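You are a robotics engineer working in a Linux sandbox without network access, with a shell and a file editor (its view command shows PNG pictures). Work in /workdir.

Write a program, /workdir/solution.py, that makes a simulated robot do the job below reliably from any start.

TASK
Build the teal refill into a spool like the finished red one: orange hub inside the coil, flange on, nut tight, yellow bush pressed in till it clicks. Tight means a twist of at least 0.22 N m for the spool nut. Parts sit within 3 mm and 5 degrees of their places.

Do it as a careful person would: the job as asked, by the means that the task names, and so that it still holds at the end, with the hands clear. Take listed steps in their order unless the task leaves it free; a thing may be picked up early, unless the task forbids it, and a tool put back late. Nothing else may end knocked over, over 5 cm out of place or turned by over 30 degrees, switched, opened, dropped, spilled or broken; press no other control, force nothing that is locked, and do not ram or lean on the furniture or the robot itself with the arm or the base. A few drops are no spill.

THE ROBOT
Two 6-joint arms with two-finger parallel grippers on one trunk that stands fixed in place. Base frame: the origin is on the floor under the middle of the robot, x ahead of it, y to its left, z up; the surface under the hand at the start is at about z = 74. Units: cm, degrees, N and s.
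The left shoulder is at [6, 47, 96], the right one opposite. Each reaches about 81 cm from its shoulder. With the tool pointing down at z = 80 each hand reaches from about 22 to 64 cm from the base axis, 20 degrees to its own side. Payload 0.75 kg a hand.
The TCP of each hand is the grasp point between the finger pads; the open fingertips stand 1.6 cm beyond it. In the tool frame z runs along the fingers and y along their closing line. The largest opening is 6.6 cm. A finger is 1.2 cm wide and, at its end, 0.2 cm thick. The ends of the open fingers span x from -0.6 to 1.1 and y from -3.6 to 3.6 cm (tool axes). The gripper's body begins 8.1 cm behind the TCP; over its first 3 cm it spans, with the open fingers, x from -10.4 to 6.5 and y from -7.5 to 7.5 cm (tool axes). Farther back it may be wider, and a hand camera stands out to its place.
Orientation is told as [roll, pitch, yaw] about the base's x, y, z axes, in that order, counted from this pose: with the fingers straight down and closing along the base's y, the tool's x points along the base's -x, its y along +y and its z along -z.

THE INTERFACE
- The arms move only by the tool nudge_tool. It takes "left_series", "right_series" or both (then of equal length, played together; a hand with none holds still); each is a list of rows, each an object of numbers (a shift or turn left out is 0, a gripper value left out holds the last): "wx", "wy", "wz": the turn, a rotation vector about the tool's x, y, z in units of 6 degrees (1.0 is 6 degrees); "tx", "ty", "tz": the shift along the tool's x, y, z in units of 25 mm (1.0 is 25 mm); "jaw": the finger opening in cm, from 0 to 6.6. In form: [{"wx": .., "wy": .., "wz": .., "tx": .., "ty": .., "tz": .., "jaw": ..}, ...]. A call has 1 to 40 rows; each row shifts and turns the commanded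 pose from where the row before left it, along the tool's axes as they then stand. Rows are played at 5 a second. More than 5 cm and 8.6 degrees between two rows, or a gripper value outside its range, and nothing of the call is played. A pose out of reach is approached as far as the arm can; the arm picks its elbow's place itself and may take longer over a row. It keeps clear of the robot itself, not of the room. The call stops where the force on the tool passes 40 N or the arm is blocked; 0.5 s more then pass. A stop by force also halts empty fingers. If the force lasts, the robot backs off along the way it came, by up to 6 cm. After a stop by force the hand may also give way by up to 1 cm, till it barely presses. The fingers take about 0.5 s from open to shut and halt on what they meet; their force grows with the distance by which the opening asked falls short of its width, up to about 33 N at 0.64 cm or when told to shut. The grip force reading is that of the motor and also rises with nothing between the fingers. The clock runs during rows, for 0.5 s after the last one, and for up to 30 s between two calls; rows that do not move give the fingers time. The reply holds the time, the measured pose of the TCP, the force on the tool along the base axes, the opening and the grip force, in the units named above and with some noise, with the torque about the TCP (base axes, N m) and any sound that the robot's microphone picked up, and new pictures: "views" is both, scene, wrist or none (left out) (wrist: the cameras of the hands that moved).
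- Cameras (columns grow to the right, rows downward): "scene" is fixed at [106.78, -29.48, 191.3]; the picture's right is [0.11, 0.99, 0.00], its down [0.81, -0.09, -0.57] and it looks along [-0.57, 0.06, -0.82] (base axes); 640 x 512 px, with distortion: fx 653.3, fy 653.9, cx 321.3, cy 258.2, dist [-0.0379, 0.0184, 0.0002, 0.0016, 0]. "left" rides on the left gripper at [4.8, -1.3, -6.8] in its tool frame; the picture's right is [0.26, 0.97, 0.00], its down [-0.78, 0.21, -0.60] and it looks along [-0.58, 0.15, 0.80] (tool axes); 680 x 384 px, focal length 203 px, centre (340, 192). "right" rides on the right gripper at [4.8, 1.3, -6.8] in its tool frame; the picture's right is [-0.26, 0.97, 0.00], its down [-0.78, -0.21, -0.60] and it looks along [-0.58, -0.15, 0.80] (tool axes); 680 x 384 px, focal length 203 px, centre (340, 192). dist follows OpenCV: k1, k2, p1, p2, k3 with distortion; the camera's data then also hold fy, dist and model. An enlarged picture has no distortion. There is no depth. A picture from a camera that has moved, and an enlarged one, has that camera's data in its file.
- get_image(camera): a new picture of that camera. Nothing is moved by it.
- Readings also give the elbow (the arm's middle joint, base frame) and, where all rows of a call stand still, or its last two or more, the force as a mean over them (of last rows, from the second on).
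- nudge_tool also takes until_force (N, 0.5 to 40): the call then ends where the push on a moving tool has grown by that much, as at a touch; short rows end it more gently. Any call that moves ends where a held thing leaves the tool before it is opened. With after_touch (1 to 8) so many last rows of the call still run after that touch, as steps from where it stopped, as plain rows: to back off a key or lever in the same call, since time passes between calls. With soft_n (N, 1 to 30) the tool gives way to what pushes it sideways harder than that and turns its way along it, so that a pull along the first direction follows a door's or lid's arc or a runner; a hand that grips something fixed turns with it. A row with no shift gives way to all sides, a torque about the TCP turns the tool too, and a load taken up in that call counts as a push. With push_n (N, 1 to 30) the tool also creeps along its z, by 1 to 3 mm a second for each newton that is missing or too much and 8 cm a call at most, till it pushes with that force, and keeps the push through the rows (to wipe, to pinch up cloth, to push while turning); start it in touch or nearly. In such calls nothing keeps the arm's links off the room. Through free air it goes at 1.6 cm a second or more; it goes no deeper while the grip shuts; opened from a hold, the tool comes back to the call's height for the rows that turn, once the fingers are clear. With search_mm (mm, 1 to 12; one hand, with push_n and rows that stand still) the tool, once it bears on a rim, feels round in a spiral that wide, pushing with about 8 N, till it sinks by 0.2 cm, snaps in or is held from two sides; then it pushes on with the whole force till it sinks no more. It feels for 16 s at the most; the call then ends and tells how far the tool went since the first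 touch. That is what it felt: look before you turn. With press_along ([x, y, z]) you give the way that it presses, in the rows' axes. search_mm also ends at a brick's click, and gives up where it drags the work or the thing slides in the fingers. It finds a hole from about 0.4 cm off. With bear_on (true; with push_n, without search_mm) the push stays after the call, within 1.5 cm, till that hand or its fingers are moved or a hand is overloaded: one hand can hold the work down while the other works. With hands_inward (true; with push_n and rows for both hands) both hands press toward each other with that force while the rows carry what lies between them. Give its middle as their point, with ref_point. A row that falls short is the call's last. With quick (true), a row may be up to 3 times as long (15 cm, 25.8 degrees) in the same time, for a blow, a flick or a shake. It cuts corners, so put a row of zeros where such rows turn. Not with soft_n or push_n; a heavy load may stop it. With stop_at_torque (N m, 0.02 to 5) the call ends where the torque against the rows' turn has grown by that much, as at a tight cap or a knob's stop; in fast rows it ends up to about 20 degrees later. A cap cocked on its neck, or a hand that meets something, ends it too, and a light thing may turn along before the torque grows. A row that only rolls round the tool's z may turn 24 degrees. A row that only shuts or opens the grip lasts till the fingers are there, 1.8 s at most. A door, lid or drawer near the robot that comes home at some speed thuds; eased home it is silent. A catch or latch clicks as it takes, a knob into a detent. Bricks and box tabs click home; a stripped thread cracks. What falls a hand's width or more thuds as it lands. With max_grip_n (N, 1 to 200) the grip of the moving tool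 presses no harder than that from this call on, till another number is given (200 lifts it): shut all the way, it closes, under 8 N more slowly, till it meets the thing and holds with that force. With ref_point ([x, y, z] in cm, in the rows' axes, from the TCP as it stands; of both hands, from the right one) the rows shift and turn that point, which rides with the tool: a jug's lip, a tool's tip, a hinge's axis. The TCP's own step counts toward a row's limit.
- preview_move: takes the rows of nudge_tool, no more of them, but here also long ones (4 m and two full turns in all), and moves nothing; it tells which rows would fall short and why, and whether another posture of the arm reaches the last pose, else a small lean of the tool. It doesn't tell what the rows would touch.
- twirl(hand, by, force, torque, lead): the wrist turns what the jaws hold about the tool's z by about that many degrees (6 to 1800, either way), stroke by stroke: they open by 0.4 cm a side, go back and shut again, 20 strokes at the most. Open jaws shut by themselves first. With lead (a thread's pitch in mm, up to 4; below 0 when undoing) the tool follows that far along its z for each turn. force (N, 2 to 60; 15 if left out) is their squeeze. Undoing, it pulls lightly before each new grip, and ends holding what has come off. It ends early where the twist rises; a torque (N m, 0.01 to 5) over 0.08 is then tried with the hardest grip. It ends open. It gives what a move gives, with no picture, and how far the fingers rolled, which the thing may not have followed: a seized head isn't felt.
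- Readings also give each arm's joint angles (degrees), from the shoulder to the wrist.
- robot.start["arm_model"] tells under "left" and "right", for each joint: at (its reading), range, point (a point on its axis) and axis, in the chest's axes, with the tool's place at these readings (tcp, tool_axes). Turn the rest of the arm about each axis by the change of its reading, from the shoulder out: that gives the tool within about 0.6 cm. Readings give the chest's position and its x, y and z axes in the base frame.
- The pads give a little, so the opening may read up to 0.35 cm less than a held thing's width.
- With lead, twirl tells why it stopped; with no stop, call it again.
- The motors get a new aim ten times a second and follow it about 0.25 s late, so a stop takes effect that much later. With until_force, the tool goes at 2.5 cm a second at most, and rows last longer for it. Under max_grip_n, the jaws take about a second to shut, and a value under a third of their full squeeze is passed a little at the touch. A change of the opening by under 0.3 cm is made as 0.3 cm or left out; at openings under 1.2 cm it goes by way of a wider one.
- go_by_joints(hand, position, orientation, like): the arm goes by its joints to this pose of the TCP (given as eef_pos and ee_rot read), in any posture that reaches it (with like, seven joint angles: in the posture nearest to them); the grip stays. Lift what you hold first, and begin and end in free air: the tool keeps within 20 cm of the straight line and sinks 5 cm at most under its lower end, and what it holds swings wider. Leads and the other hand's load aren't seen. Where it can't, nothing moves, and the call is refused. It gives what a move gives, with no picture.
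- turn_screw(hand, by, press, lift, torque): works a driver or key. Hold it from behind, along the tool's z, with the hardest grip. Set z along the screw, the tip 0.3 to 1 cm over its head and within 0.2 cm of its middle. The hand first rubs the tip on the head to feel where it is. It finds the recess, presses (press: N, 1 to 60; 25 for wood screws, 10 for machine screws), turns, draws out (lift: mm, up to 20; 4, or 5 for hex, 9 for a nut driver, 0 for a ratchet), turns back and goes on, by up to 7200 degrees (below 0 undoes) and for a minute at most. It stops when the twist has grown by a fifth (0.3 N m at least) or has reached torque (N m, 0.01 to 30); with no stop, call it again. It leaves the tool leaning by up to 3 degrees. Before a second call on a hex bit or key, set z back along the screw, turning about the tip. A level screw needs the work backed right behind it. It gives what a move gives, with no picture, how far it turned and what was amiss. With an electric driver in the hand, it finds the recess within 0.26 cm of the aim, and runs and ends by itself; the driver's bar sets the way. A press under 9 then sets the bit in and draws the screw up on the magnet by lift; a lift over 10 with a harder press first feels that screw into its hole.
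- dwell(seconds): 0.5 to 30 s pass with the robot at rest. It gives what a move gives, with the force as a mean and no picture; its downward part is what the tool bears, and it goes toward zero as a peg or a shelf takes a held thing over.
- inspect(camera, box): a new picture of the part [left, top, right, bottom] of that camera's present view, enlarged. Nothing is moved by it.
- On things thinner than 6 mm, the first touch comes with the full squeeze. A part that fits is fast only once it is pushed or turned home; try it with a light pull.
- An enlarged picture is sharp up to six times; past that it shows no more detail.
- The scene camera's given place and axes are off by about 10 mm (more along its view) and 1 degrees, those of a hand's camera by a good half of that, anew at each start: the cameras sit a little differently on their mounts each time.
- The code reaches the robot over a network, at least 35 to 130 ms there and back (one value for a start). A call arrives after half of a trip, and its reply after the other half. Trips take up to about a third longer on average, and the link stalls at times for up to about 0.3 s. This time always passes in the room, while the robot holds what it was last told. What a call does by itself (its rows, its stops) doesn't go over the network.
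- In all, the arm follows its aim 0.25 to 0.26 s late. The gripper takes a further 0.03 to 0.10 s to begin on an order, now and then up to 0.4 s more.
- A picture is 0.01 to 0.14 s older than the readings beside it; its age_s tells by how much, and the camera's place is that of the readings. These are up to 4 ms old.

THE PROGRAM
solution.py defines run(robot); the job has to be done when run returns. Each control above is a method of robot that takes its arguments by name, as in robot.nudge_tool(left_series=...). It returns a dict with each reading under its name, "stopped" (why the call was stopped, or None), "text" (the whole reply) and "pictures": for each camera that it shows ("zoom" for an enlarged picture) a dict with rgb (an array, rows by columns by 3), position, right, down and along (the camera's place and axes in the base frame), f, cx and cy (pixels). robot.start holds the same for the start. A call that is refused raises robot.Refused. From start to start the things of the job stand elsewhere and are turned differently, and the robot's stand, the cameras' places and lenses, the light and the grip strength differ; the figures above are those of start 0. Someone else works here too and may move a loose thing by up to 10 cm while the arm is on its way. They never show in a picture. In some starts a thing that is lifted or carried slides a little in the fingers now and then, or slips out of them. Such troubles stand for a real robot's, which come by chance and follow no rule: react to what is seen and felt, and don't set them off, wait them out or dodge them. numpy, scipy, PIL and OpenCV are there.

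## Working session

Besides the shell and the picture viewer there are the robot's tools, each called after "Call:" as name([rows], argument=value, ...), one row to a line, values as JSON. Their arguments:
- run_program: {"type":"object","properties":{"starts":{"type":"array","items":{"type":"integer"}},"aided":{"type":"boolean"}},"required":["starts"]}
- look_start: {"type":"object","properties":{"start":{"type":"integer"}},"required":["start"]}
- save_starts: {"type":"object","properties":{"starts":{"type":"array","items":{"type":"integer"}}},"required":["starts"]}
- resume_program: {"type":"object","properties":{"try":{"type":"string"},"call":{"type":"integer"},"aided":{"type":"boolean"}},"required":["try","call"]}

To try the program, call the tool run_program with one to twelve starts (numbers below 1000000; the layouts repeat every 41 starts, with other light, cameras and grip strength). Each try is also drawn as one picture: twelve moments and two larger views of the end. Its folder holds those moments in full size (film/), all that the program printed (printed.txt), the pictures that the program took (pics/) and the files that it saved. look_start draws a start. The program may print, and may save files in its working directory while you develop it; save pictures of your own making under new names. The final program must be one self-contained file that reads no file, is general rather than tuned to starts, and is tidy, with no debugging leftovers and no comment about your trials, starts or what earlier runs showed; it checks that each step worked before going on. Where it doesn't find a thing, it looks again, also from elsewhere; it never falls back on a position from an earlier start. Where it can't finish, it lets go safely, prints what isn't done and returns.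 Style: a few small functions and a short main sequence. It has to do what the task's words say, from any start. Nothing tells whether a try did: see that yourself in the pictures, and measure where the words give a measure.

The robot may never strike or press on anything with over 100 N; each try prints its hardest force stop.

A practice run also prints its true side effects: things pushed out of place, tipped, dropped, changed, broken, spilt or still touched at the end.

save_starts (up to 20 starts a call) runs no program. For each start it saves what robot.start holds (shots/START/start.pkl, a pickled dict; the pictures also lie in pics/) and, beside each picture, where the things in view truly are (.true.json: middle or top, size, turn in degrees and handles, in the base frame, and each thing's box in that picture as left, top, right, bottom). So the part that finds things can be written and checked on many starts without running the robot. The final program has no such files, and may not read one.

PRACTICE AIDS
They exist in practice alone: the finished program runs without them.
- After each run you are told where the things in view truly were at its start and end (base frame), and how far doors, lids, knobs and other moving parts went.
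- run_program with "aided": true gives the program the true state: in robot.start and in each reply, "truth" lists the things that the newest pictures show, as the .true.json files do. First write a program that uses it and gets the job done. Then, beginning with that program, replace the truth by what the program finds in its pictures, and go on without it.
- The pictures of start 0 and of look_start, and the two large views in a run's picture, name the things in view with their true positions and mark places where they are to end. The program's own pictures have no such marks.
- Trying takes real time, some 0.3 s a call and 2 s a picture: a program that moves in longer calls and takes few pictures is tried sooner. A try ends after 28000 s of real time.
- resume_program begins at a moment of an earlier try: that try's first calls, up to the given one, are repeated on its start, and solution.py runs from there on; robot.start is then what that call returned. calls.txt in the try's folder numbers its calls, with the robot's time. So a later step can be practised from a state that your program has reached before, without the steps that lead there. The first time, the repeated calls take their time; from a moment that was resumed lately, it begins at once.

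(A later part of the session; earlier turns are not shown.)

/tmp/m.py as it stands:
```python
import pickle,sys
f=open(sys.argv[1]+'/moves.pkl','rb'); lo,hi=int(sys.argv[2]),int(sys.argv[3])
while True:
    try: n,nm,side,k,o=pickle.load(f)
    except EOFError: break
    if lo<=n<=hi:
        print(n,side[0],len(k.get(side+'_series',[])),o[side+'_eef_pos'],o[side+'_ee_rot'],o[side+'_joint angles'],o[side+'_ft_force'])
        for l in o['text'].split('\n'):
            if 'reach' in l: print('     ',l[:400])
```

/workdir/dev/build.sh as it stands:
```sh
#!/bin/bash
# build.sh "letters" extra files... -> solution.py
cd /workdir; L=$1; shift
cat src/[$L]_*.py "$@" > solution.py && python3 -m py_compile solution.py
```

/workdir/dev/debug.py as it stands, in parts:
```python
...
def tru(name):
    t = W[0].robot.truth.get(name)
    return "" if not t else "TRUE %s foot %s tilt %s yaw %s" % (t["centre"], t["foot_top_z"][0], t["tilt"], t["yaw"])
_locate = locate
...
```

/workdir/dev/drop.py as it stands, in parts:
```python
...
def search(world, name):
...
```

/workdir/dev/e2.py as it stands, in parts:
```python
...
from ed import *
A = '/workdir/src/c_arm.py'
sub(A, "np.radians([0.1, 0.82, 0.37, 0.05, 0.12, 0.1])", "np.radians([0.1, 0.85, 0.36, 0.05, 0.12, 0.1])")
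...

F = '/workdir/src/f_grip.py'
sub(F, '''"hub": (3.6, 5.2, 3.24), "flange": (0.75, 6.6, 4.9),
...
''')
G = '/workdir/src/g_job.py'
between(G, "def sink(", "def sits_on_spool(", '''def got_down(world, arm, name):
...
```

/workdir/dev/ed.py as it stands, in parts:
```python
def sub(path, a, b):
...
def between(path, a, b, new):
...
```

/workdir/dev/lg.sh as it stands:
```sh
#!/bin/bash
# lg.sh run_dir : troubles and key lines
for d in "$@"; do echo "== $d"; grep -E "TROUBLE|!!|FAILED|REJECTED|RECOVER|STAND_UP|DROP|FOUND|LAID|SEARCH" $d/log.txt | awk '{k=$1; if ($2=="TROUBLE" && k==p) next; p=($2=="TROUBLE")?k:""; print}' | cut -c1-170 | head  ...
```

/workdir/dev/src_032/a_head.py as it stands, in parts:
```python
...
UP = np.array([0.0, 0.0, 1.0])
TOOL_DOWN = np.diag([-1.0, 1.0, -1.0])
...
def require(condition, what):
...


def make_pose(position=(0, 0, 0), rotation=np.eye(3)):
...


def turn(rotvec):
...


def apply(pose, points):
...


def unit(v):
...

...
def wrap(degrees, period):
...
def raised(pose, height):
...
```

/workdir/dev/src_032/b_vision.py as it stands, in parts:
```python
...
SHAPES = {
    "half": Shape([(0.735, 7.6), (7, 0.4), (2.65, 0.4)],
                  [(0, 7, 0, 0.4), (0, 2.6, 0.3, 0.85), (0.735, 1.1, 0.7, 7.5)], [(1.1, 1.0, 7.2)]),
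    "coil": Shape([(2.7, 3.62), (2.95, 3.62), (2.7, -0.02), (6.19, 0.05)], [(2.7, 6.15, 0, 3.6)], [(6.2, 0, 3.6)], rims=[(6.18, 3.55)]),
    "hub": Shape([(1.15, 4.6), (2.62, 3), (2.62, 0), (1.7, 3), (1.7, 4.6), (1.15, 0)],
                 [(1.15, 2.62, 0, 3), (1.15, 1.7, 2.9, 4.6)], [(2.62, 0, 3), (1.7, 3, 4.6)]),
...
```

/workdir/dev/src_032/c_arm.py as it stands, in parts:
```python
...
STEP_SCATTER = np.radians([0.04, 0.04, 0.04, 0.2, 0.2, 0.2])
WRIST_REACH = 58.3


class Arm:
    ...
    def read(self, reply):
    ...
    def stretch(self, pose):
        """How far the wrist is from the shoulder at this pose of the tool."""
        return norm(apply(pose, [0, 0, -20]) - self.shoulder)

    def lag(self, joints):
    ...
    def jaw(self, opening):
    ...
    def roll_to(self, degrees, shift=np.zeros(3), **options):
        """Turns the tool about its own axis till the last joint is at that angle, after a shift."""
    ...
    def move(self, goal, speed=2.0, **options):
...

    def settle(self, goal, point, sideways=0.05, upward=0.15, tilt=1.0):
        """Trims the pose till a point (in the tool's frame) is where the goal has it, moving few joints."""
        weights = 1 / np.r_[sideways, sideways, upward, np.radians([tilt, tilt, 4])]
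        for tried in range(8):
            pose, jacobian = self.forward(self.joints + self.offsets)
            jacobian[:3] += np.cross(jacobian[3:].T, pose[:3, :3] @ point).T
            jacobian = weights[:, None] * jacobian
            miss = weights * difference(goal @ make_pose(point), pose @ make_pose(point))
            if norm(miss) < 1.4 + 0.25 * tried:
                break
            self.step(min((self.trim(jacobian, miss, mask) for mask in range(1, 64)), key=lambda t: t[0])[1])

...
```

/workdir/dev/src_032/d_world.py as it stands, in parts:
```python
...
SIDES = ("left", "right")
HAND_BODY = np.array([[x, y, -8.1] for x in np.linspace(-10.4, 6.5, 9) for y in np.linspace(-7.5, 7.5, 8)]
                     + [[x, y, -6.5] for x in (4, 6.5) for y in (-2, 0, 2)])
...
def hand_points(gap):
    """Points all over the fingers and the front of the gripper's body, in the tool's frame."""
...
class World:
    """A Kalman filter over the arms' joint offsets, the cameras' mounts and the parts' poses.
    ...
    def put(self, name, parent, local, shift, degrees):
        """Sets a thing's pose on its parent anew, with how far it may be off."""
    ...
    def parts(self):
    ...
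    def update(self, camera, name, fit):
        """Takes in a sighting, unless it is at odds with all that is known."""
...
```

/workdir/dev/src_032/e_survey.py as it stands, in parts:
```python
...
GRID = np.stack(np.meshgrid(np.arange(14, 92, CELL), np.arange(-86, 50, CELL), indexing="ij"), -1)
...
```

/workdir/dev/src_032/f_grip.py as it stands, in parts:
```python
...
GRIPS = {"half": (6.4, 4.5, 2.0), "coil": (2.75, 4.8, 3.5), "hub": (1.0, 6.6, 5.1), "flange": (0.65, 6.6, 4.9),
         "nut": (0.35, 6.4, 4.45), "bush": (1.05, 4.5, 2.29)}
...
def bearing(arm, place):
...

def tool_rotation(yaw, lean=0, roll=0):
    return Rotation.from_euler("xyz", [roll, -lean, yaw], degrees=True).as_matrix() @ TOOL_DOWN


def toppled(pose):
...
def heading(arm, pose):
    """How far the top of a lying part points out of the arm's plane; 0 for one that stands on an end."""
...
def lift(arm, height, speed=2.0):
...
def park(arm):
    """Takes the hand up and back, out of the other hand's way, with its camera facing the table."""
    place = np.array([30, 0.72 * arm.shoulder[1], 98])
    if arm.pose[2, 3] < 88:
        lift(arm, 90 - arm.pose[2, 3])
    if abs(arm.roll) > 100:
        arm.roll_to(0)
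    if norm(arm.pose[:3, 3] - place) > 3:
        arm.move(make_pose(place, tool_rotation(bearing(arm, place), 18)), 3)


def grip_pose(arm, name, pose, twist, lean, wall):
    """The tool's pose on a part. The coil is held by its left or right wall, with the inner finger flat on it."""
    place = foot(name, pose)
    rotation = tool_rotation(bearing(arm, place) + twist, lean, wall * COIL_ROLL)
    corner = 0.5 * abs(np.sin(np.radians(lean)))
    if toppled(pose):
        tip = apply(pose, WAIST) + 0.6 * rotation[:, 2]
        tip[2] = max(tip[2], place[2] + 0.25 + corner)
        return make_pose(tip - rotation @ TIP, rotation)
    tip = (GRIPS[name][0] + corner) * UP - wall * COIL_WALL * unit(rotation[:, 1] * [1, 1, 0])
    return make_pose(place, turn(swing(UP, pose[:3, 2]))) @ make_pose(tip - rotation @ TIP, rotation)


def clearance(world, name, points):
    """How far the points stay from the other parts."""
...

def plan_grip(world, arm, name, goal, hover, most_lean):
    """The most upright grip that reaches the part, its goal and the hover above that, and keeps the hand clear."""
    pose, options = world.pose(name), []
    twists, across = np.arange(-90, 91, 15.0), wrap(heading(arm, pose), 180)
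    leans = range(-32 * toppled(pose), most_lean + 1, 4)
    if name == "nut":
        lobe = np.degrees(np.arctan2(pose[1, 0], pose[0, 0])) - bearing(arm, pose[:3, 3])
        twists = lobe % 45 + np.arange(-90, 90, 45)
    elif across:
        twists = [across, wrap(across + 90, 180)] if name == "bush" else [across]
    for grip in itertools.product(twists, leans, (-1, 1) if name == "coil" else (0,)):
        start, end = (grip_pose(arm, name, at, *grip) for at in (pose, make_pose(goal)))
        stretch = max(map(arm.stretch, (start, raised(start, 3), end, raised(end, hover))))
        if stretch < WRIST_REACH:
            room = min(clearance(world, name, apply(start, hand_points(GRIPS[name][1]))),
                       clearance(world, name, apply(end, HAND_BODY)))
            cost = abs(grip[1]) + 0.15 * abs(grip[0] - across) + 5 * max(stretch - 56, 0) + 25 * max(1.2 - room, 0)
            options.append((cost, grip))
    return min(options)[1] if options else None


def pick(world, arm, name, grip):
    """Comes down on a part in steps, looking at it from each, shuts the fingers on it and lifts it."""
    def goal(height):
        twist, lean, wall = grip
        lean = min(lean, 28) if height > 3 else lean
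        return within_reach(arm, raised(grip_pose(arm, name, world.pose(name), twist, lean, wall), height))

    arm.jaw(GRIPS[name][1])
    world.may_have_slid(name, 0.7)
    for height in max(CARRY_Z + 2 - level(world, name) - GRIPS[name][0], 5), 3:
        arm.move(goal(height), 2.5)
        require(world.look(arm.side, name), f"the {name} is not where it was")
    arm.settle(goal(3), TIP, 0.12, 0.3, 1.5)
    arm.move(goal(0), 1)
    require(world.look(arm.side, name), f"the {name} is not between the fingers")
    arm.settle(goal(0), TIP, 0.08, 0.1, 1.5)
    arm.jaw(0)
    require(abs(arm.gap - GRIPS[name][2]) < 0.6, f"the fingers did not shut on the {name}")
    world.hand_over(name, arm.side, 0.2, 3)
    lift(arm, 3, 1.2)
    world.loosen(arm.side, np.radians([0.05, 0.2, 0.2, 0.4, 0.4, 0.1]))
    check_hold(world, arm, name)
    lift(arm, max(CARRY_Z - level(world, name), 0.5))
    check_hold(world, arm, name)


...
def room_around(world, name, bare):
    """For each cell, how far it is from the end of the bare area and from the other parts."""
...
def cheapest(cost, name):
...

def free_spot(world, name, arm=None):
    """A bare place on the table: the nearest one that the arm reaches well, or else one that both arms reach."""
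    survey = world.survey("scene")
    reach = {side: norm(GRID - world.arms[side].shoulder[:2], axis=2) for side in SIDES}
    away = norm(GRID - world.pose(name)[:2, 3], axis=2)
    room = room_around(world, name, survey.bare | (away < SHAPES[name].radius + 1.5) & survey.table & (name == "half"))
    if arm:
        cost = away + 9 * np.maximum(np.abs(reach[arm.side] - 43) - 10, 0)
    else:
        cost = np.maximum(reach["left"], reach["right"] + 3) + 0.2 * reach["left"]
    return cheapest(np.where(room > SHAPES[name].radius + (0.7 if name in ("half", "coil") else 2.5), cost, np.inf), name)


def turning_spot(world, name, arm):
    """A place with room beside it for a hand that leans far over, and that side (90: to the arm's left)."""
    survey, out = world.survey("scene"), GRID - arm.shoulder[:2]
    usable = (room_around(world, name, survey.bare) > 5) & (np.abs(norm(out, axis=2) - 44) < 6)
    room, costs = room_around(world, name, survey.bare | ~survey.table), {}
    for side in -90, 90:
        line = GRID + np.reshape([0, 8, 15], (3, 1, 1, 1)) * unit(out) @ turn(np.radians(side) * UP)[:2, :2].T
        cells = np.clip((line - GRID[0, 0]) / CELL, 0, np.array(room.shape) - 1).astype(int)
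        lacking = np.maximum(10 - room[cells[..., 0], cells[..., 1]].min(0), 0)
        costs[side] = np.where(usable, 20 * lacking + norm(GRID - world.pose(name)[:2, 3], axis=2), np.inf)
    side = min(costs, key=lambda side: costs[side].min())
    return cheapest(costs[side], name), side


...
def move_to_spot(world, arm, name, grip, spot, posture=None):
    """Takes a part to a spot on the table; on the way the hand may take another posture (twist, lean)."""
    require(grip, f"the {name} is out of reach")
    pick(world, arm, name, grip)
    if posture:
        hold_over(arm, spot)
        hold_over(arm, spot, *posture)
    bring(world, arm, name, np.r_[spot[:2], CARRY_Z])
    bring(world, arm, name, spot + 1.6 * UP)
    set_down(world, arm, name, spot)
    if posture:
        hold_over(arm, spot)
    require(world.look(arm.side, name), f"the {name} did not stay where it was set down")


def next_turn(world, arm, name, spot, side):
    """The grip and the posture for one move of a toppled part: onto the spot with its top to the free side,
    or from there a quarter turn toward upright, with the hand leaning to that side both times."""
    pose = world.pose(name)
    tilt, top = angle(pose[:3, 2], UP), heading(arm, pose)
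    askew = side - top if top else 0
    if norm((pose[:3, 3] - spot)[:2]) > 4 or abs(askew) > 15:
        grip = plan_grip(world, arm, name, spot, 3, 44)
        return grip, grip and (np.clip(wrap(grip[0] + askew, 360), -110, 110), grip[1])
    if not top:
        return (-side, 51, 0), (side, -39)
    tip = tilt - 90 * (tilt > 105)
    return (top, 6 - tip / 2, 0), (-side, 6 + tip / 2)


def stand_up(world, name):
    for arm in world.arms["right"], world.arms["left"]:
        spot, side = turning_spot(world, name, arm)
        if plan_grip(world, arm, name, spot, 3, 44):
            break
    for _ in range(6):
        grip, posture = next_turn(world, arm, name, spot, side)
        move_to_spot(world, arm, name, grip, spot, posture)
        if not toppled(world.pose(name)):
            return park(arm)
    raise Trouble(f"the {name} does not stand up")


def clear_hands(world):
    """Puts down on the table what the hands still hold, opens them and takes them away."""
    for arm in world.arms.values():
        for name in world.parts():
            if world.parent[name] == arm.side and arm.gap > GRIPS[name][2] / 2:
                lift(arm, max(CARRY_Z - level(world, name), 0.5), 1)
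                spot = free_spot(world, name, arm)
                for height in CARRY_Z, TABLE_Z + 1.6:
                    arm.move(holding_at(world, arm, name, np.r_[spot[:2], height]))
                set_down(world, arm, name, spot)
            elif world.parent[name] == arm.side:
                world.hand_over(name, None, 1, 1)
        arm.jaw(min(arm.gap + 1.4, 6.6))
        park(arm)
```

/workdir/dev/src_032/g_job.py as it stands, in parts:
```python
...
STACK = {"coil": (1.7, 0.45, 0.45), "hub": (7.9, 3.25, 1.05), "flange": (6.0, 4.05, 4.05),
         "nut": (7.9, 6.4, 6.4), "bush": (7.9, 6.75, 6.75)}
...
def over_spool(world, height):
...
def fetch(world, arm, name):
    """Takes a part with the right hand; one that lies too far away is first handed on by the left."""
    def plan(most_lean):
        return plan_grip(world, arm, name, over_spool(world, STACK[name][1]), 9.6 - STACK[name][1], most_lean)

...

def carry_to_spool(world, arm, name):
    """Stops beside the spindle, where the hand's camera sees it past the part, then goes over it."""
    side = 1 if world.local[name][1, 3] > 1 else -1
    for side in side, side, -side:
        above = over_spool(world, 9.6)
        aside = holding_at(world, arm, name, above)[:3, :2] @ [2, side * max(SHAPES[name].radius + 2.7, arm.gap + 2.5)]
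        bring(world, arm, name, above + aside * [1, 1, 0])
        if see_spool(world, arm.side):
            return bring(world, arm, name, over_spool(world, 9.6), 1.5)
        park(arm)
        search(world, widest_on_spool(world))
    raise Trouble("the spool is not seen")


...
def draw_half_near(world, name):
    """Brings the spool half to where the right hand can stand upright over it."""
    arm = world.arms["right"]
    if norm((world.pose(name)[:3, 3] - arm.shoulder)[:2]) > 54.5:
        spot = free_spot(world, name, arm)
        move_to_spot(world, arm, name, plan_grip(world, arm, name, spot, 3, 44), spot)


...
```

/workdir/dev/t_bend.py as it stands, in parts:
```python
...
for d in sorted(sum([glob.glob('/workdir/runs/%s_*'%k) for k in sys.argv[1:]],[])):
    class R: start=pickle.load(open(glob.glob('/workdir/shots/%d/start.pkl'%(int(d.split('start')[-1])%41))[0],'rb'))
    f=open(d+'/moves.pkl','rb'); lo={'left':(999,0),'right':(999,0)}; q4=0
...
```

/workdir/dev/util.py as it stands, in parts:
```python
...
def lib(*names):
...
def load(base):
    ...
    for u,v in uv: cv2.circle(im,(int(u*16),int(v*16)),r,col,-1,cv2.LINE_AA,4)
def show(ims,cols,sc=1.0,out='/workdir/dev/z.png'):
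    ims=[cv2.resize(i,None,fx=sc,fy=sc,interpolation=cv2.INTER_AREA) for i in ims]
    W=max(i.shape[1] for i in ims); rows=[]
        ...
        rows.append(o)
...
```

```bash
cd /workdir && cat > /tmp/e.py <<'E'
import sys; sys.path.insert(0,'/workdir/dev')
from ed import *
c,f,g='src/c_arm.py','src/f_grip.py','src/g_job.py'
sub(c,'WRIST_REACH = 58.3\n','WRIST = np.array([0, 0, -20])\nARM_LENGTH, WRIST_REACH = 60.6, 58.3\n')
sub(c,'''        return norm(apply(pose, [0, 0, -20]) - self.shoulder)
''','''        return norm(apply(pose, WRIST) - self.shoulder)

    def bend(self, pose):
        """Roughly how many degrees the wrist is from lying straight, where the forearm would spin round."""
        out = apply(pose, WRIST) - self.shoulder
        across = unit(np.cross(UP, out))
        under_forearm = turn((np.arccos(min(norm(out) / ARM_LENGTH, 1)) + np.pi / 2) * across) @ unit(out)
        return np.degrees(under_forearm @ pose[:3, 2] + 0.5 * abs(across @ pose[:3, 2]))
''')
sub(c,'''    def settle(self''','''    def unwind(self, goal):
        """Goes to a pose joint by joint, into a posture like the first one."""
        orientation = Rotation.from_matrix(goal[:3, :3] @ TOOL_DOWN).as_euler("xyz", degrees=True)
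        self.read(self.robot.go_by_joints(hand=self.side, position=goal[:3, 3].tolist(), orientation=orientation.tolist(),
                                          like=list(self.robot.start[self.side + "_joint angles"])))
        self.lead = np.zeros(6)

    def settle(self''')
sub(f,'apply(pose, [0, 0, -20])','apply(pose, WRIST)')
between(f,'    place = np.array([30, 0.72','def grip_pose','''    place = np.array([30, 0.72 * arm.shoulder[1], 98])
    goal = make_pose(place, tool_rotation(bearing(arm, place), 18))
    if arm.pose[2, 3] < 88:
        lift(arm, 90 - arm.pose[2, 3])
    forearm_roll, wrist_pitch = np.degrees(arm.joints[3:5])
    if abs(forearm_roll) > 85 or wrist_pitch < 8:
        arm.unwind(goal)
    if abs(arm.roll) > 100:
        arm.roll_to(0)
    if norm(arm.pose[:3, 3] - place) > 3:
        arm.move(goal, 3)


''')
between(f,'def plan_grip','def pick','''def plan_grip(world, arm, name, goal, hover=3, easy=False):
    """The most upright grip that reaches the part, its goal and the hover above that, and keeps the hand clear
    and the wrist bent. None if there is no such grip, or no easy one where that is asked for."""
    pose, options = world.pose(name), []
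    twists, across = np.arange(-90, 91, 15.0), wrap(heading(arm, pose), 180)
    leans = range(-32 * toppled(pose), 25 if easy else 45, 4)
    if name == "nut":
        lobe = np.degrees(np.arctan2(pose[1, 0], pose[0, 0])) - bearing(arm, pose[:3, 3])
        twists = lobe % 45 + np.arange(-90, 90, 45)
    elif across:
        twists = [across, wrap(across + 90, 180)] if name == "bush" else [across]
    for grip in itertools.product(twists, leans, (-1, 1) if name == "coil" else (0,)):
        start, end = (grip_pose(arm, name, at, *grip) for at in (pose, make_pose(goal)))
        stretch = max(map(arm.stretch, (start, raised(start, 3), end, raised(end, hover))))
        bend = min(arm.bend(start), arm.bend(end))
        if stretch < WRIST_REACH and (bend > 20 or not easy):
            room = min(clearance(world, name, apply(start, hand_points(GRIPS[name][1]))),
                       clearance(world, name, apply(end, HAND_BODY)))
            strain = 5 * max(stretch - 56, 0) + 3 * max(26 - bend, 0) + 25 * max(1.2 - room, 0)
            options.append((abs(grip[1]) + 0.15 * abs(grip[0] - across) + strain, grip))
    return min(options)[1] if options else None


''')
between(f,'def free_spot','def turning_spot','''def free_spot(world, name, arm=None, farthest=53):
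    """A bare place on the table: the nearest one about so far from the arm, or else one that both arms reach."""
    survey, radius = world.survey("scene"), SHAPES[name].radius
    reach = {side: norm(GRID - world.arms[side].shoulder[:2], axis=2) for side in SIDES}
    away = norm(GRID - world.pose(name)[:2, 3], axis=2)
    room = room_around(world, name, survey.bare | (away < radius + 2) & survey.table & (name in ("half", "coil")))
    if arm:
        cost = away + np.maximum(9 * (reach[arm.side] - farthest), 2 * (farthest - reach[arm.side]))
    else:
        cost = np.maximum(reach["left"], reach["right"] + 3) + 0.2 * reach["left"]
    return cheapest(np.where(room > radius + (0.7 if name in ("half", "coil") else 2.5), cost, np.inf), name)


''')
sub(f,'grip = plan_grip(world, arm, name, spot, 3, 44)','grip = plan_grip(world, arm, name, spot)')
sub(f,'if plan_grip(world, arm, name, spot, 3, 44):','if plan_grip(world, arm, name, spot):')
sub(f,'                spot = free_spot(world, name, arm)\n','                spot = free_spot(world, name, arm, distance_from(arm, world.pose(name)))\n')
sub(f,'def tool_rotation','''def distance_from(arm, pose):
    return norm((pose[:3, 3] - arm.shoulder)[:2])


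def tool_rotation''')
between(g,'    def plan(most_lean)','def carry_to_spool','''    def plan(easy=False):
        return plan_grip(world, arm, name, over_spool(world, STACK[name][1]), 9.6 - STACK[name][1], easy)

    if toppled(world.pose(name)):
        stand_up(world, name)
    if not plan(easy=True):
        park(arm)
        left, spot = world.arms["left"], free_spot(world, name)
        grip = plan_grip(world, left, name, spot)
        if grip:
            move_to_spot(world, left, name, grip, spot)
            park(left)
    pick(world, arm, name, plan())


''')
sub(g,'norm((world.pose(name)[:3, 3] - arm.shoulder)[:2]) > 54.5','distance_from(arm, world.pose(name)) > 54.5')
sub(g,'plan_grip(world, arm, name, spot, 3, 44)','plan_grip(world, arm, name, spot)')
sub(f,'''    require(grip, f"the {name} is out of reach")
    pick(world, arm, name, grip)''','''    pick(world, arm, name, grip)''')
sub(f,'''    arm.jaw(GRIPS[name][1])
''','''    require(grip, f"the {name} is out of reach")
    arm.jaw(GRIPS[name][1])
''')
E
python3 /tmp/e.py && dev/build.sh abcdefg dev/debug.py && cat dev/util.py | head -30; ls shots | tr '\n' ' '
```

```text
import json,pickle,glob,os,sys,time,cv2,numpy as np
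np.set_printoptions(suppress=True,linewidth=200,precision=2)
def lib(*names):
    g={}
    for f in sorted(glob.glob('/workdir/src/*.py')):
        if os.path.basename(f)[0] in names[0]: exec(compile(open(f).read(),f,'exec'),g)
    return g
def load(base):
    base=base[:-4] if base.endswith('.png') else base
    c=json.load(open(base+'.json')); c={k:(np.array(v) if isinstance(v,list) else v) for k,v in c.items()}
    c['rgb']=cv2.imread(base+'.png')[:,:,::-1].copy(); return c
def dots(im,uv,col=(0,255,0),r=10):
    for u,v in uv: cv2.circle(im,(int(u*16),int(v*16)),r,col,-1,cv2.LINE_AA,4)
def show(ims,cols,sc=1.0,out='/workdir/dev/z.png'):
    ims=[cv2.resize(i,None,fx=sc,fy=sc,interpolation=cv2.INTER_AREA) for i in ims]
    W=max(i.shape[1] for i in ims); rows=[]
    for k in range(0,len(ims),cols):
        r=ims[k:k+cols]; H=max(i.shape[0] for i in r); o=np.zeros((H,W*cols,3),np.uint8)
        for j,i in enumerate(r): o[:i.shape[0],j*W:j*W+i.shape[1]]=i
        rows.append(o)
    cv2.imwrite(out,np.vstack(rows)[:,:,::-1])
def true_things(log0):
    return {t['name'].split()[-1]:t for t in log0}
import re
def picfile(run,call):
    run='/workdir/runs/'+run
    fs=sorted(glob.glob(run+'/pics/*.json')); calls=[l.split() for l in open(run+'/calls.txt') if re.search('inspect|get_image',l)]
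    k=[int(c[0]) for c in calls].index(call); fs=[f for f in fs if not os.path.basename(f).startswith('000') and 'true' not in f]
    return fs[k][:-5]
0 1 10 11 12 13 14 15 16 17 18 19 2 3 4 5 6 7 8 9 
```

```bash
cd /workdir && cat > dev/t_plan2.py <<'E'
import sys; sys.path.insert(0,'/workdir/dev')
from util import *
g=lib('abcdefg'); globals().update(g)
for s in range(20):
    class R: start=pickle.load(open('/workdir/shots/%d/start.pkl'%s,'rb'))
    T={}
    for f in glob.glob('/workdir/shots/%d/**/*.true.json'%s,recursive=True):
        j=json.load(open(f)); j=j if isinstance(j,list) else j.get('things',j)
        for t in j: T[t['name'].split()[-1]]=t
    w=World(R); arm=w.arms['right']; left=w.arms['left']
    for n in SHAPES:
        if n in T: w.put(n,None,make_pose([*T[n]['centre'][:2],T[n]['foot_top_z'][0]],turn(np.radians(T[n]['yaw'])*UP)),(1,1,1),(1,1,1))
    if len(w.parts())<6: print(s,'missing'); continue
    d=distance_from(arm,w.pose('half'))
    if d>54.5: w.local['half'][:2,3]=arm.shoulder[:2]+(w.local['half'][:2,3]-arm.shoulder[:2])*53/d
    out=[]
    for n in STACK:
        goal=over_spool(w,STACK[n][1]); e=plan_grip(w,arm,n,goal,9.6-STACK[n][1],True); p=plan_grip(w,arm,n,goal,9.6-STACK[n][1])
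        b=arm.bend(grip_pose(arm,n,make_pose(goal),*p)) if p else 0
        out.append('%s%s R%.0f %s'%(n[:2],' ' if e else '*',distance_from(arm,w.pose(n)),'%4.0f/%2d b%2.0f'%(p[0],p[1],b) if p else '    none   '))
        w.put(n,'half',make_pose(STACK[n][2]*UP),(1,1,1),(1,1,1))
    print('%2d R%.0f'%(s,d),' | '.join(out))
E
python3 dev/t_plan2.py
```

```text
 0 R48 co  R54    0/ 0 b50 | hu* R68  -30/36 b19 | fl  R38    0/ 0 b49 | nu  R64  -13/20 b32 | bu  R61    0/16 b35
 1 R47 co  R63  -75/ 0 b39 | hu* R76     none    | fl  R43    0/ 0 b48 | nu* R71   -2/40 b-2 | bu* R67  -15/28 b24
 2 R50 co  R62  -75/ 0 b41 | hu* R76     none    | fl  R54    0/ 0 b50 | nu* R70    1/36 b 7 | bu  R67    0/24 b26
 3 R32 co  R47    0/ 0 b38 | hu  R57    0/ 4 b32 | fl  R36    0/ 0 b37 | nu  R53  -11/ 0 b40 | bu  R50    0/ 0 b41
 4 R48 co  R60  -45/ 0 b43 | hu* R79     none    | fl  R51    0/ 0 b48 | nu* R74     none    | bu* R71  -15/40 b 8
 5 R46 co  R58  -30/ 0 b45 | hu* R69  -30/40 b14 | fl  R43    0/ 0 b47 | nu  R64    0/20 b27 | bu  R60    0/12 b39
 6 R44 co  R49    0/ 0 b48 | hu* R68  -30/36 b16 | fl  R44    0/ 0 b46 | nu  R64   -9/20 b28 | bu  R61    0/12 b37
 7 R58 co* R73  -30/44 b 2 | hu* R91     none    | fl  R44    0/ 0 b53 | nu* R87     none    | bu* R84     none   
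 8 R42 co  R51    0/ 0 b46 | hu* R69  -30/40 b11 | fl  R40    0/ 0 b44 | nu  R64  -11/20 b27 | bu  R62    0/16 b31
 9 R44 co  R58  -30/ 0 b43 | hu* R68  -30/36 b16 | fl  R37    0/ 0 b46 | nu  R65  -18/24 b26 | bu  R62    0/16 b32
10 R56 co  R67   30/24 b25 | hu* R79     none    | fl  R48    0/ 0 b53 | nu* R74     none    | bu* R72   15/44 b 8
11 R42 co  R51    0/ 0 b46 | hu* R68  -30/36 b14 | fl  R31    0/ 0 b44 | nu  R64  -13/20 b27 | bu  R61    0/16 b31
12 R43 co  R53    0/ 0 b47 | hu* R69  -30/40 b11 | fl  R43    0/ 0 b45 | nu  R65  -10/20 b27 | bu  R62    0/16 b31
13 R43 co  R49    0/ 0 b47 | hu* R69  -30/36 b15 | fl  R33    0/ 0 b45 | nu  R64   -4/20 b26 | bu  R60    0/12 b36
14 R56 co  R62   75/ 0 b44 | hu* R79     none    | fl  R45    0/ 0 b53 | nu* R75     none    | bu* R72   15/44 b 8
15 R53 co  R57  -15/ 0 b52 | hu* R75     none    | fl  R53    0/ 0 b52 | nu* R70   -0/36 b10 | bu  R66    0/24 b29
16 R50 co  R55    0/ 0 b52 | hu* R71  -15/44 b-0 | fl  R47    0/ 0 b51 | nu* R67  -10/28 b23 | bu  R64    0/24 b27
17 R53 co* R71  -45/36 b22 | hu* R82     none    | fl  R41    0/ 0 b53 | nu* R78     none    | bu* R75     none   
18 R47 co  R56  -15/ 0 b48 | hu* R68  -30/36 b19 | fl  R38    0/ 0 b48 | nu  R63    1/20 b28 | bu  R59    0/ 8 b44
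19 R48 co  R63  -75/ 0 b40 | hu* R78     none    | fl  R47    0/ 0 b49 | nu* R74     none    | bu* R71   15/40 b 9
```

```bash
cd /workdir && cat > /tmp/e.py <<'E'
import sys; sys.path.insert(0,'/workdir/dev')
from ed import *
c='src/c_arm.py'
sub(c,'"""Goes to a pose joint by joint, into a posture like the first one."""','"""Goes to a pose joint by joint, ending with the elbow up and the forearm untwisted."""')
sub(c,'like=list(self.robot.start[self.side + "_joint angles"])))','like=[0, 0, 0, 90, 0, 90, 0]))')
E
python3 /tmp/e.py && dev/build.sh abcdefg dev/debug.py && sed -n 150,160p runs/033_start7/calls.txt | cut -c1-100
```

```text
150 186.2 s nudge_tool
151 187.4 s nudge_tool
152 188.8 s nudge_tool
153 190.0 s nudge_tool
154 191.2 s nudge_tool
155 192.4 s nudge_tool
156 194.8 s nudge_tool
157 196.1 s nudge_tool
158 197.2 s nudge_tool
159 200.0 s nudge_tool
160 201.2 s nudge_tool
```

Call:
resume_program(try="033_start7", call=156, aided=true)

```text
start 7: the program crashed; ended at 195 s after 0 calls; force stops 0; side effects: none; picture: runs/034_start7/film.png
truly, at the start (base frame, cm): empty spool half middle [49.9, -8.5, 77.8], turned -85.0 degrees; teal refill coil middle [50.6, 11.1, 75.8], turned 31.0 degrees; orange hub middle [58.8, 27.4, 76.7], turned -88.0 degrees; top flange middle [45.6, -27.6, 74.9], turned -56.0 degrees; spool nut middle [51.5, 27.2, 75.1], turned -88.0 degrees; yellow bush middle [46.1, 27.1, 75.5], turned -88.0 degrees; purple parts tray middle [53.3, 27.3, 74.7], turned -88.0 degrees
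truly, at the end (base frame, cm): empty spool half middle [45.7, -12.4, 77.8], turned -87.0 degrees; teal refill coil middle [40.4, -40.3, 75.8], turned 1.0 degrees; orange hub middle [58.8, 27.4, 76.7], turned -88.0 degrees; top flange middle [45.6, -27.6, 74.9], turned -56.0 degrees; spool nut middle [51.5, 27.2, 75.1], turned -88.0 degrees; yellow bush middle [46.1, 27.1, 75.5], turned -88.0 degrees; purple parts tray middle [53.3, 27.3, 74.7], turned -88.0 degrees
Traceback (most recent call last):
  File "solution.py", line 1397, in run
    world, to_do = World(robot), list(STEPS)
                   ~~~~~^^^^^^^
  File "solution.py", line 1497, in init
    def init(self, robot): W[0] = self; _init(self, Spy(robot))
                                        ~~~~~^^^^^^^^^^^^^^^^^^
  File "solution.py", line 543, in __init__
    self.mount = {side: inv(arm.pose) @ Picture.pose_of(robot.start["pictures"][side]) for side, arm in self.arms.items()}
                                                        ~~~~~~~~~~~~~~~~~~~~~~~^^^^^^
KeyError: 'left'
```

```bash
cd /workdir && cat > dev/resume.py <<'E'

_run = run
def run(robot):
    robot.start["pictures"] = {c: robot.get_image(camera=c)["pictures"][c] for c in ("left", "right", "scene")}
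    _run(robot)
E
dev/build.sh abcdefg dev/debug.py dev/resume.py
```

```text
(no output)
```

Call:
resume_program(try="033_start7", call=156, aided=true)

```text
start 7: the program ran to its end; ended at 824 s after 490 calls; force stops 1, the hardest at 40 N; side effects: none; picture: runs/035_start7/film.png
truly, at the start (base frame, cm): empty spool half middle [49.9, -8.5, 77.8], turned -85.0 degrees; teal refill coil middle [50.6, 11.1, 75.8], turned 31.0 degrees; orange hub middle [58.8, 27.4, 76.7], turned -88.0 degrees; top flange middle [45.6, -27.6, 74.9], turned -56.0 degrees; spool nut middle [51.5, 27.2, 75.1], turned -88.0 degrees; yellow bush middle [46.1, 27.1, 75.5], turned -88.0 degrees; purple parts tray middle [53.3, 27.3, 74.7], turned -88.0 degrees
truly, at the end (base frame, cm): empty spool half middle [50.2, -10.0, 77.8], turned 35.0 degrees; teal refill coil middle [50.3, -10.0, 76.2], turned 153.0 degrees; orange hub middle [50.2, -10.0, 77.3], turned -14.0 degrees; top flange middle [50.2, -10.0, 78.9], turned 81.0 degrees; spool nut middle [50.2, -10.0, 80.5], turned -27.0 degrees; yellow bush middle [50.2, -10.0, 81.6], turned -136.0 degrees; purple parts tray middle [53.3, 27.3, 74.7], turned -88.0 degrees
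```

```bash
cd /workdir && grep -E "go_by" runs/035_start7/calls.log | cut -c1-250; python3 /tmp/m.py runs/035_start7 1 5; N=20 dev/lg.sh runs/035_*; grep -E "PICK" runs/035_start7/log.txt | cut -c1-80
```

```text
[3] t201.7 go_by r n0 {'hand': 'right', 'position': [30.0, -33.8472, 98.0], 'orientation': [0.0, -18.0, 28.732503686141232], 'like': [0, 0, 0, 90, 0, 90, 0]} p[29.9, -34.05, 97.73] r[-0.3, -17.5, 28.7] F[-1.2, -0.8, -1.0] T[0.02, -0.35, 0.03] gap 6.5
1 l 3 [29.59, 33.85, 98.42] [0.5, -19.5, -30.6] [29.1, -27.5, 0.0, 133.2, 0.0, 54.8, -1.4] [-0.3, 0.8, -0.8]
2 r 3 [30.39, -33.26, 98.3] [3.2, -20.4, 28.6] [26.7, -25.8, 0.0, 132.4, -175.2, -53.2, 175.3] [-0.3, -0.9, -4.9]
3 r 0 [29.9, -34.05, 97.73] [-0.3, -17.5, 28.7] [28.6, -25.3, 0.0, 132.5, -0.3, 55.4, 0.1] [-1.2, -0.8, -1.0]
== runs/035_start7
[174]   !! nudge_tool {'push_n': 5, 'search_mm': 4}  ['the right tool went since the first touch: [-0.13, 0.33, -0.15]']
[197]   !! nudge_tool {'push_n': 5, 'search_mm': 4}  ['the right tool went since the first touch: [-0.36, 0.53, -0.01]']
[218]   !! nudge_tool {'push_n': 5, 'search_mm': 4} stopped in row 6 (right hand): the force on the tool passed its limit at 40 N (the readings are from after the ['the r
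[476]   !! nudge_tool {'push_n': 25}  ['heard: snap']
  twists: | 0.04 | -0.02 | 0.00 | 0.38 | 0.14 0.37 0.17 0.20 0.28 0.38 0.30 0.45 0.32 | -0.02 -0.05 0.22 0.21 0.36 0.44 0.36 0.53 
[25] PICK right coil (np.float64(0.0), 0, -1)
[64] PICK left hub (np.float64(0.0), 0, 0)
[92] PICK right hub (np.float64(0.0), 12, 0)
[141] PICK right flange (np.float64(0.0), 0, 0)
[229] PICK left nut (np.float64(1.1765415778188384), 0, 0)
[259] PICK right nut (np.float64(22.42319299311984), 8, 0)
[393] PICK left bush (np.float64(0.0), 8, 0)
[425] PICK right bush (np.float64(0.0), 8, 0)
```

```bash
cd /workdir && awk -F'[][]' '$2>=153 && $2<=228' runs/035_start7/log.txt | grep -E "REL|settle|!!|wrist (half|coil)" | cut -c1-190; grep -E "^\[(16[5-9]|17[0-5]|21[0-9])\]" runs/035_start7/calls.log | cut -c1-160
```

```text
[157]    fit065 wrist coil sh0.62 n13 b0.00 reach1.3 d[ 0.16 -0.01  0.03] tilt[-0.6  -2.75]
[158]    fit066 wrist half sh1.00 n56 b1.00 reach1.4 d[ 0.09 -0.04  0.02] tilt[-0.37 -0.03]
[160]   REL carry_to_spool flange [ 0.11 -0.05  9.49] [-0.15  0.04] | T [ 0.1  -0.1   9.54] tilt 0 yaw -42.0; half [46.0, -12.2] yaw -86.0
[163]    fit069 wrist coil sh0.59 n10 b0.56 reach0.6 d[ 0.12 -0.14  0.11] tilt[0.05 0.5 ]
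[164]    fit070 wrist half sh0.85 n56 b0.92 reach0.6 d[-0.02  0.18 -0.02] tilt[ 1.12 -0.01]
[169]    settle 3: [0.12 0.08 0.17] -> [0.06 0.06 0.18] [-0.3 -0.1  0.1]
[173]   REL got_down flange [0.64 0.19 5.7 ] [-0.27 -1.  ] | T [0.7  0.1  5.73] tilt 1 yaw -41.0; half [46.0, -12.2] yaw -86.0
[174]   !! nudge_tool {'push_n': 5, 'search_mm': 4}  ['the right tool went since the first touch: [-0.13, 0.33, -0.15]']
[176]   REL got_down flange [0.83 0.76 5.62] [-1.2   0.14] | T [0.1  0.6  5.64] tilt 1 yaw -38.0; half [46.8, -12.1] yaw -85.0
[176]   REL lower flange [0.83 0.76 5.62] [-1.2   0.14] | T [0.1  0.6  5.64] tilt 1 yaw -38.0; half [46.8, -12.1] yaw -85.0
[180]    fit074 wrist coil sh0.73 n11 b0.00 reach2.2 d[ 0.67  0.34 -0.37] tilt[0.08 0.33]
[181]    fit075 wrist half sh1.00 n40 b1.00 reach2.2 d[ 0.68  0.01 -0.01] tilt[-0.56  0.02]
[183]   REL carry_to_spool flange [ 0.06 -0.21  9.62] [-0.15  0.23] | T [ 0.   -0.2   9.64] tilt 0 yaw -38.0; half [46.8, -12.1] yaw -85.0
[186]    fit078 wrist coil sh1.00 n16 b1.00 reach0.6 d[0.05 0.04 0.02] tilt[0.04 0.32]
[187]    fit079 wrist half sh0.88 n60 b1.00 reach0.6 d[0.14 0.05 0.02] tilt[-0.02 -0.77]
[192]    settle 4: [-0.11  0.17 -0.09] -> [0.09 0.07 0.06] [ 0.3  0.2 -0.1]
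[196]   REL got_down flange [0.21 0.3  5.64] [-0.52 -0.32] | T [0.1  0.3  5.64] tilt 1 yaw -37.0; half [46.8, -12.1] yaw -85.0
[197]   !! nudge_tool {'push_n': 5, 'search_mm': 4}  ['the right tool went since the first touch: [-0.36, 0.53, -0.01]']
[199]   REL got_down flange [0.06 0.95 5.65] [-0.39 -0.17] | T [-0.2   0.6   5.64] tilt 0 yaw -37.0; half [47.0, -11.7] yaw -84.0
[199]   REL lower flange [0.06 0.95 5.65] [-0.39 -0.17] | T [-0.2   0.6   5.64] tilt 0 yaw -37.0; half [47.0, -11.7] yaw -84.0
[203]    fit083 wrist coil sh0.56 n14 b0.12 reach2.2 d[ 1.04 -3.26  2.71] tilt[1.66 1.57]
[204]    fit084 wrist half sh0.97 n58 b1.00 reach2.2 d[0.27 0.34 0.01] tilt[-0.49  0.09]
[206]   REL carry_to_spool flange [ 0.16 -0.17  9.63] [-0.29 -0.16] | T [ 0.2  -0.2   9.64] tilt 0 yaw -37.0; half [47.0, -11.7] yaw -84.0
[209]    fit087 wrist coil sh0.00 n0 b0.00 reach0.6 d[0. 0. 0.] tilt[0.11 0.34]
[210]    fit088 wrist half sh0.94 n59 b0.98 reach0.6 d[ 0.05  0.03 -0.  ] tilt[-0.09 -0.4 ]
[213]    settle 1: [-0.13 -0.03  0.1 ] -> [0.04 0.01 0.14] [ 0.3 -0.2  0.9]
[217]   REL got_down flange [0.12 0.13 5.63] [ 0.35 -0.4 ] | T [0.   0.1  5.64] tilt 1 yaw -37.0; half [47.1, -11.6] yaw -84.0
[218]   !! nudge_tool {'push_n': 5, 'search_mm': 4} stopped in row 6 (right hand): the force on the tool passed its limit at 40 N (the readings are from after the ['the right tool went since
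[220]   REL got_down flange [0.7  0.7  4.03] [0.   0.06] | T [0.   0.1  4.04] tilt 0 yaw -38.0; half [47.7, -11.1] yaw -83.0
[220]   REL lower flange [0.7  0.7  4.03] [0.   0.06] | T [0.   0.1  4.04] tilt 0 yaw -38.0; half [47.7, -11.1] yaw -83.0
[224]    fit091 wrist coil sh0.00 n0 b0.00 reach2.1 d[0. 0. 0.] tilt[0.11 0.34]
[225]    fit092 wrist half sh0.86 n65 b1.00 reach2.1 d[ 0.72  0.74 -0.11] tilt[ 1.26 -0.4 ]
[226]   REL confirm flange [0.06 0.05 4.03] [-0.58  0.06] | T [0.   0.1  4.04] tilt 0 yaw -38.0; half [47.7, -11.1] yaw -83.0
[165] t382.0 nudge r n3  p[46.53, -12.24, 82.54] r[-2.6, 1.4, 40.5] F[1.4, 2.0, 4.3] T[-0.27, 0.12, 0.03] gap 4.85 gf 31.1
[166] t383.2 nudge r n3  p[46.4, -12.23, 81.98] r[-2.3, 1.2, 40.6] F[2.7, 2.3, 4.0] T[-0.32, 0.13, 0.04] gap 4.85 gf 31.4
[167] t384.4 nudge r n3  p[46.35, -12.19, 81.95] r[-2.0, 1.2, 41.2] F[-3.6, -3.4, 3.3] T[-0.05, 0.12, -0.04] gap 4.85 gf 31.1
[168] t385.6 nudge r n3  p[46.33, -12.23, 81.92] r[-2.0, 1.3, 40.9] F[-13.6, -11.6, 1.8] T[0.26, -0.21, 0.0] gap 4.85 gf 31.2
[169] t386.8 nudge r n3  p[46.46, -12.22, 81.97] r[-2.0, 1.2, 40.5] F[-12.3, -10.0, 0.8] T[0.16, -0.02, -0.01] gap 4.85 gf 31.3
[170] t388.0 nudge r n3  p[46.9, -12.14, 81.86] r[-2.9, 0.6, 40.4] F[-11.8, -10.6, 2.9] T[-0.08, 0.27, -0.05] gap 4.85 gf 31.8
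[171] t389.2 nudge r n3  p[46.91, -12.11, 81.83] r[-2.6, 0.5, 40.7] F[-8.5, -8.3, 7.4] T[-0.04, -0.03, 0.0] gap 4.85 gf 31.0
[172] t390.2 nudge r n2  p[47.11, -12.04, 81.87] r[-3.1, -0.1, 40.8] F[14.0, 12.9, -2.6] T[-0.13, 0.35, -0.04] gap 4.85 gf 31.1
[174] t408.6 nudge r n6 {'push_n': 5, 'search_mm': 4} p[47.36, -11.41, 81.7] r[-3.4, -2.2, 40.3] F[6.5, 6.3, 10.7] T[-0.24, 0.23, -0.04] gap 4.8 gf 29.0
[175] t410.4 nudge r n6 {'push_n': 1} p[47.34, -11.43, 81.7] r[-3.5, -2.1, 40.9] F[0.5, 0.1, 5.2] T[0.21, -0.31, 0.01] gap 4.8 gf 29.2
[211] t464.2 nudge r n3  p[47.35, -11.69, 82.39] r[-2.2, -6.1, 41.6] F[1.3, 1.6, 3.7] T[-0.29, 0.15, 0.03] gap 4.8 gf 29.8
[212] t465.4 nudge r n3  p[47.46, -11.57, 81.91] r[-2.7, -6.4, 41.5] F[-6.4, -5.3, 4.3] T[-0.15, 0.29, -0.05] gap 4.78 gf 29.0
[213] t466.6 nudge r n3  p[47.32, -11.61, 81.87] r[-2.4, -5.7, 40.6] F[-10.8, -9.6, 0.7] T[0.09, -0.33, 0.08] gap 4.78 gf 28.7
[214] t467.7 nudge r n3  p[47.36, -11.59, 81.67] r[-2.4, -6.3, 40.6] F[7.2, 7.1, 8.5] T[-0.41, 0.26, -0.07] gap 4.8 gf 29.1
[215] t468.9 nudge r n3  p[47.43, -11.51, 81.68] r[-2.4, -6.6, 40.6] F[-9.5, -7.5, 9.9] T[-0.31, 0.38, -0.11] gap 4.8 gf 29.2
[216] t469.9 nudge r n2  p[47.45, -11.5, 81.67] r[-2.4, -6.6, 40.6] F[8.9, 8.7, -0.5] T[-0.16, 0.34, -0.05] gap 4.78 gf 29.2
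[218] t480.6 nudge r n6 {'push_n': 5, 'search_mm': 4} p[47.98, -10.97, 80.06] r[-2.4, -8.4, 40.1] F[4.6, 3.5, -0.3] T[0.09, 0.14, -0.05] gap 4.78 gf 28.3
[219] t482.4 nudge r n6 {'push_n': 1} p[48.01, -10.96, 80.07] r[-2.4, -8.5, 40.0] F[1.5, 1.1, 4.2] T[-0.18, 0.46, -0.08] gap 4.78 gf 28.7
```

```bash
cd /workdir && cat > dev/t_low.py <<'E'
import sys,glob,re,numpy as np
from collections import defaultdict
st=defaultdict(list)
for d in sorted(sum([glob.glob('/workdir/runs/%s_*'%k) for k in sys.argv[1:]],[])):
    L=open(d+'/log.txt').read().split('\n'); cur=None; seq=defaultdict(str)
    for l in L:
        m=re.search(r'\] LOWER right (\w+)',l)
        if m: cur=m.group(1); gd=[]; srch=False
        if cur and 'search_mm' in l: srch=True
        m=re.search(r'REL got_down (\w+) \[(.*?)\] \[(.*?)\] \| T \[(.*?)\]',l)
        if m and cur: gd.append(([float(x) for x in m.group(2).split()],[float(x) for x in m.group(4).split()]))
        if cur and 'REL lower' in l:
            rest=dict(coil=.45,hub=3.25,flange=4.05,nut=6.4,bush=6.75)[cur]
            ok=bool(gd) and gd[-1][0][2]<rest+.35
            seq[cur]+=('S' if srch else '.') if ok else 'x'
            if len(gd)>1 and '-v' in sys.argv: print(d.split('/')[-1],cur,ok,gd[0],gd[-1][1])
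            cur=None
    for k,v in seq.items(): st[k].append(v)
for k,v in st.items(): print(k.ljust(7),' '.join(v))
E
python3 dev/t_low.py 030 031 032 033 035 -v
```

```text
030_start17 coil False ([0.66, 0.29, 1.74], [0.6, 0.3, 1.69]) [0.6, 0.3, 1.69]
030_start17 bush False ([0.24, 0.18, 7.84], [0.3, 0.2, 7.8]) [1.0, 0.4, 7.6]
030_start3 flange True ([0.18, -0.14, 5.58], [0.2, -0.2, 5.64]) [0.2, -0.1, 4.14]
030_start6 flange True ([0.41, -0.11, 5.68], [0.4, -0.2, 5.64]) [0.2, 0.0, 4.04]
030_start6 bush False ([0.38, 0.19, 7.73], [0.4, 0.2, 7.7]) [0.8, 0.2, 7.6]
031_start41 flange True ([0.25, 0.08, 5.61], [0.2, 0.1, 5.64]) [0.1, 0.1, 4.04]
031_start42 hub False ([0.57, 0.53, 4.09], [0.0, 0.0, 4.1]) [0.0, 0.0, 4.1]
031_start42 hub False ([0.36, 0.24, 4.14], [0.0, 0.0, 4.1]) [0.0, 0.0, 4.1]
031_start43 bush False ([0.15, 0.02, 7.59], [0.1, 0.0, 7.6]) [0.7, 0.0, 7.6]
031_start45 flange True ([0.08, 0.14, 5.6], [0.1, 0.1, 5.64]) [0.1, -0.1, 4.04]
031_start46 hub False ([0.11, 0.04, 4.1], [0.0, 0.0, 4.0]) [0.0, 0.0, 4.0]
031_start46 hub False ([0.15, -0.03, 7.69], [0.2, 0.1, 7.6]) [0.2, 0.1, 7.6]
031_start46 nut False ([0.38, 0.34, 7.68], [0.4, 0.4, 7.7]) [1.4, 1.0, 7.5]
031_start49 flange True ([0.33, -0.01, 5.56], [0.4, 0.0, 5.64]) [0.1, 0.1, 4.04]
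032_start51 flange True ([0.16, 0.11, 5.53], [0.2, 0.1, 5.54]) [0.1, 0.1, 4.04]
032_start51 bush False ([0.13, 0.13, 7.66], [0.2, 0.2, 7.6]) [0.3, 0.1, 7.6]
032_start51 bush False ([0.13, -0.08, 7.65], [0.1, -0.1, 7.6]) [0.5, -0.2, 7.6]
032_start52 flange False ([0.23, 0.11, 5.59], [0.2, 0.1, 5.64]) [0.2, 0.3, 5.64]
032_start53 hub False ([0.38, 0.08, 4.07], [0.0, 0.0, 4.0]) [0.0, 0.0, 4.0]
032_start53 hub False ([0.38, 0.09, 4.04], [0.0, 0.0, 4.0]) [0.0, 0.0, 4.0]
032_start53 flange True ([0.19, -0.05, 5.65], [0.1, -0.1, 5.64]) [0.2, 0.1, 4.04]
032_start53 bush True ([0.1, 0.01, 7.59], [0.1, 0.0, 7.6]) [0.0, 0.0, 6.7]
032_start54 hub False ([0.18, 0.03, 4.0], [0.0, 0.0, 4.0]) [0.0, 0.0, 4.0]
032_start54 hub False ([0.38, 0.11, 7.66], [0.4, 0.2, 7.6]) [0.4, 0.2, 7.7]
032_start58 bush False ([0.16, 0.08, 7.63], [0.4, 0.2, 7.6]) [0.8, 0.5, 7.6]
032_start59 flange True ([-0.03, -0.04, 5.64], [-0.1, 0.0, 5.64]) [0.1, 0.0, 4.04]
032_start59 bush False ([0.41, 0.18, 7.62], [0.5, 0.2, 7.6]) [0.4, 1.1, 7.6]
032_start60 bush True ([0.15, 0.03, 7.63], [0.2, 0.0, 7.6]) [0.1, 0.0, 6.7]
032_start85 hub False ([0.06, -0.06, 3.93], [0.0, 0.0, 3.9]) [0.0, 0.0, 3.9]
032_start85 hub False ([0.0, -0.02, 3.92], [0.0, 0.0, 3.9]) [0.0, 0.0, 3.9]
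032_start85 hub False ([0.28, 0.08, 3.95], [0.0, 0.0, 3.9]) [0.0, 0.0, 3.9]
032_start85 flange False ([0.01, 0.18, 5.53], [0.1, 0.2, 5.64]) [0.0, -0.2, 4.84]
032_start85 flange True ([0.24, 0.05, 5.62], [0.2, 0.1, 5.64]) [0.0, 0.1, 4.04]
032_start85 bush False ([0.14, 0.07, 7.63], [0.2, 0.1, 7.6]) [0.1, 0.8, 7.6]
032_start85 bush False ([0.38, 0.1, 7.64], [0.3, 0.1, 7.6]) [1.1, -2.3, 7.2]
032_start88 flange False ([0.42, 0.21, 5.57], [0.5, 0.2, 5.64]) [0.4, -0.1, 5.64]
032_start96 hub False ([0.1, 0.08, 3.96], [-0.1, 0.0, 3.9]) [-0.1, 0.0, 3.9]
032_start96 hub False ([0.09, 0.02, 7.04], [0.1, 0.0, 7.0]) [0.1, 0.0, 7.0]
033_start10 flange True ([0.06, 0.03, 5.63], [0.1, 0.1, 5.64]) [0.1, 0.0, 4.04]
033_start16 flange True ([0.02, -0.13, 5.6], [0.0, -0.1, 5.64]) [0.2, 0.0, 4.04]
033_start3 flange True ([0.14, 0.07, 5.5], [0.2, 0.1, 5.54]) [0.1, 0.0, 4.04]
035_start7 flange False ([0.64, 0.19, 5.7], [0.7, 0.1, 5.73]) [0.1, 0.6, 5.64]
035_start7 flange False ([0.21, 0.3, 5.64], [0.1, 0.3, 5.64]) [-0.2, 0.6, 5.64]
035_start7 flange True ([0.12, 0.13, 5.63], [0.0, 0.1, 5.64]) [0.0, 0.1, 4.04]
coil    . x. . . . . . . . . . . . . . . . . . . . . . . . . . . . x .
hub     . . . . . xx. . . xx. . . . . . xx. xx. . . . . . xxx. . xx. . . . . . .
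flange  . . S S S . . S . . S . S x. S . . . . S . xS x. . S . S S . xxS
nut     . . . . . . . . x. . . . . . . . . . . . . . . . . . . . . .
bush    . x. . x. . . x. . . . . . xx. . S . . . x. x. S xx. . . . . . . . .
```

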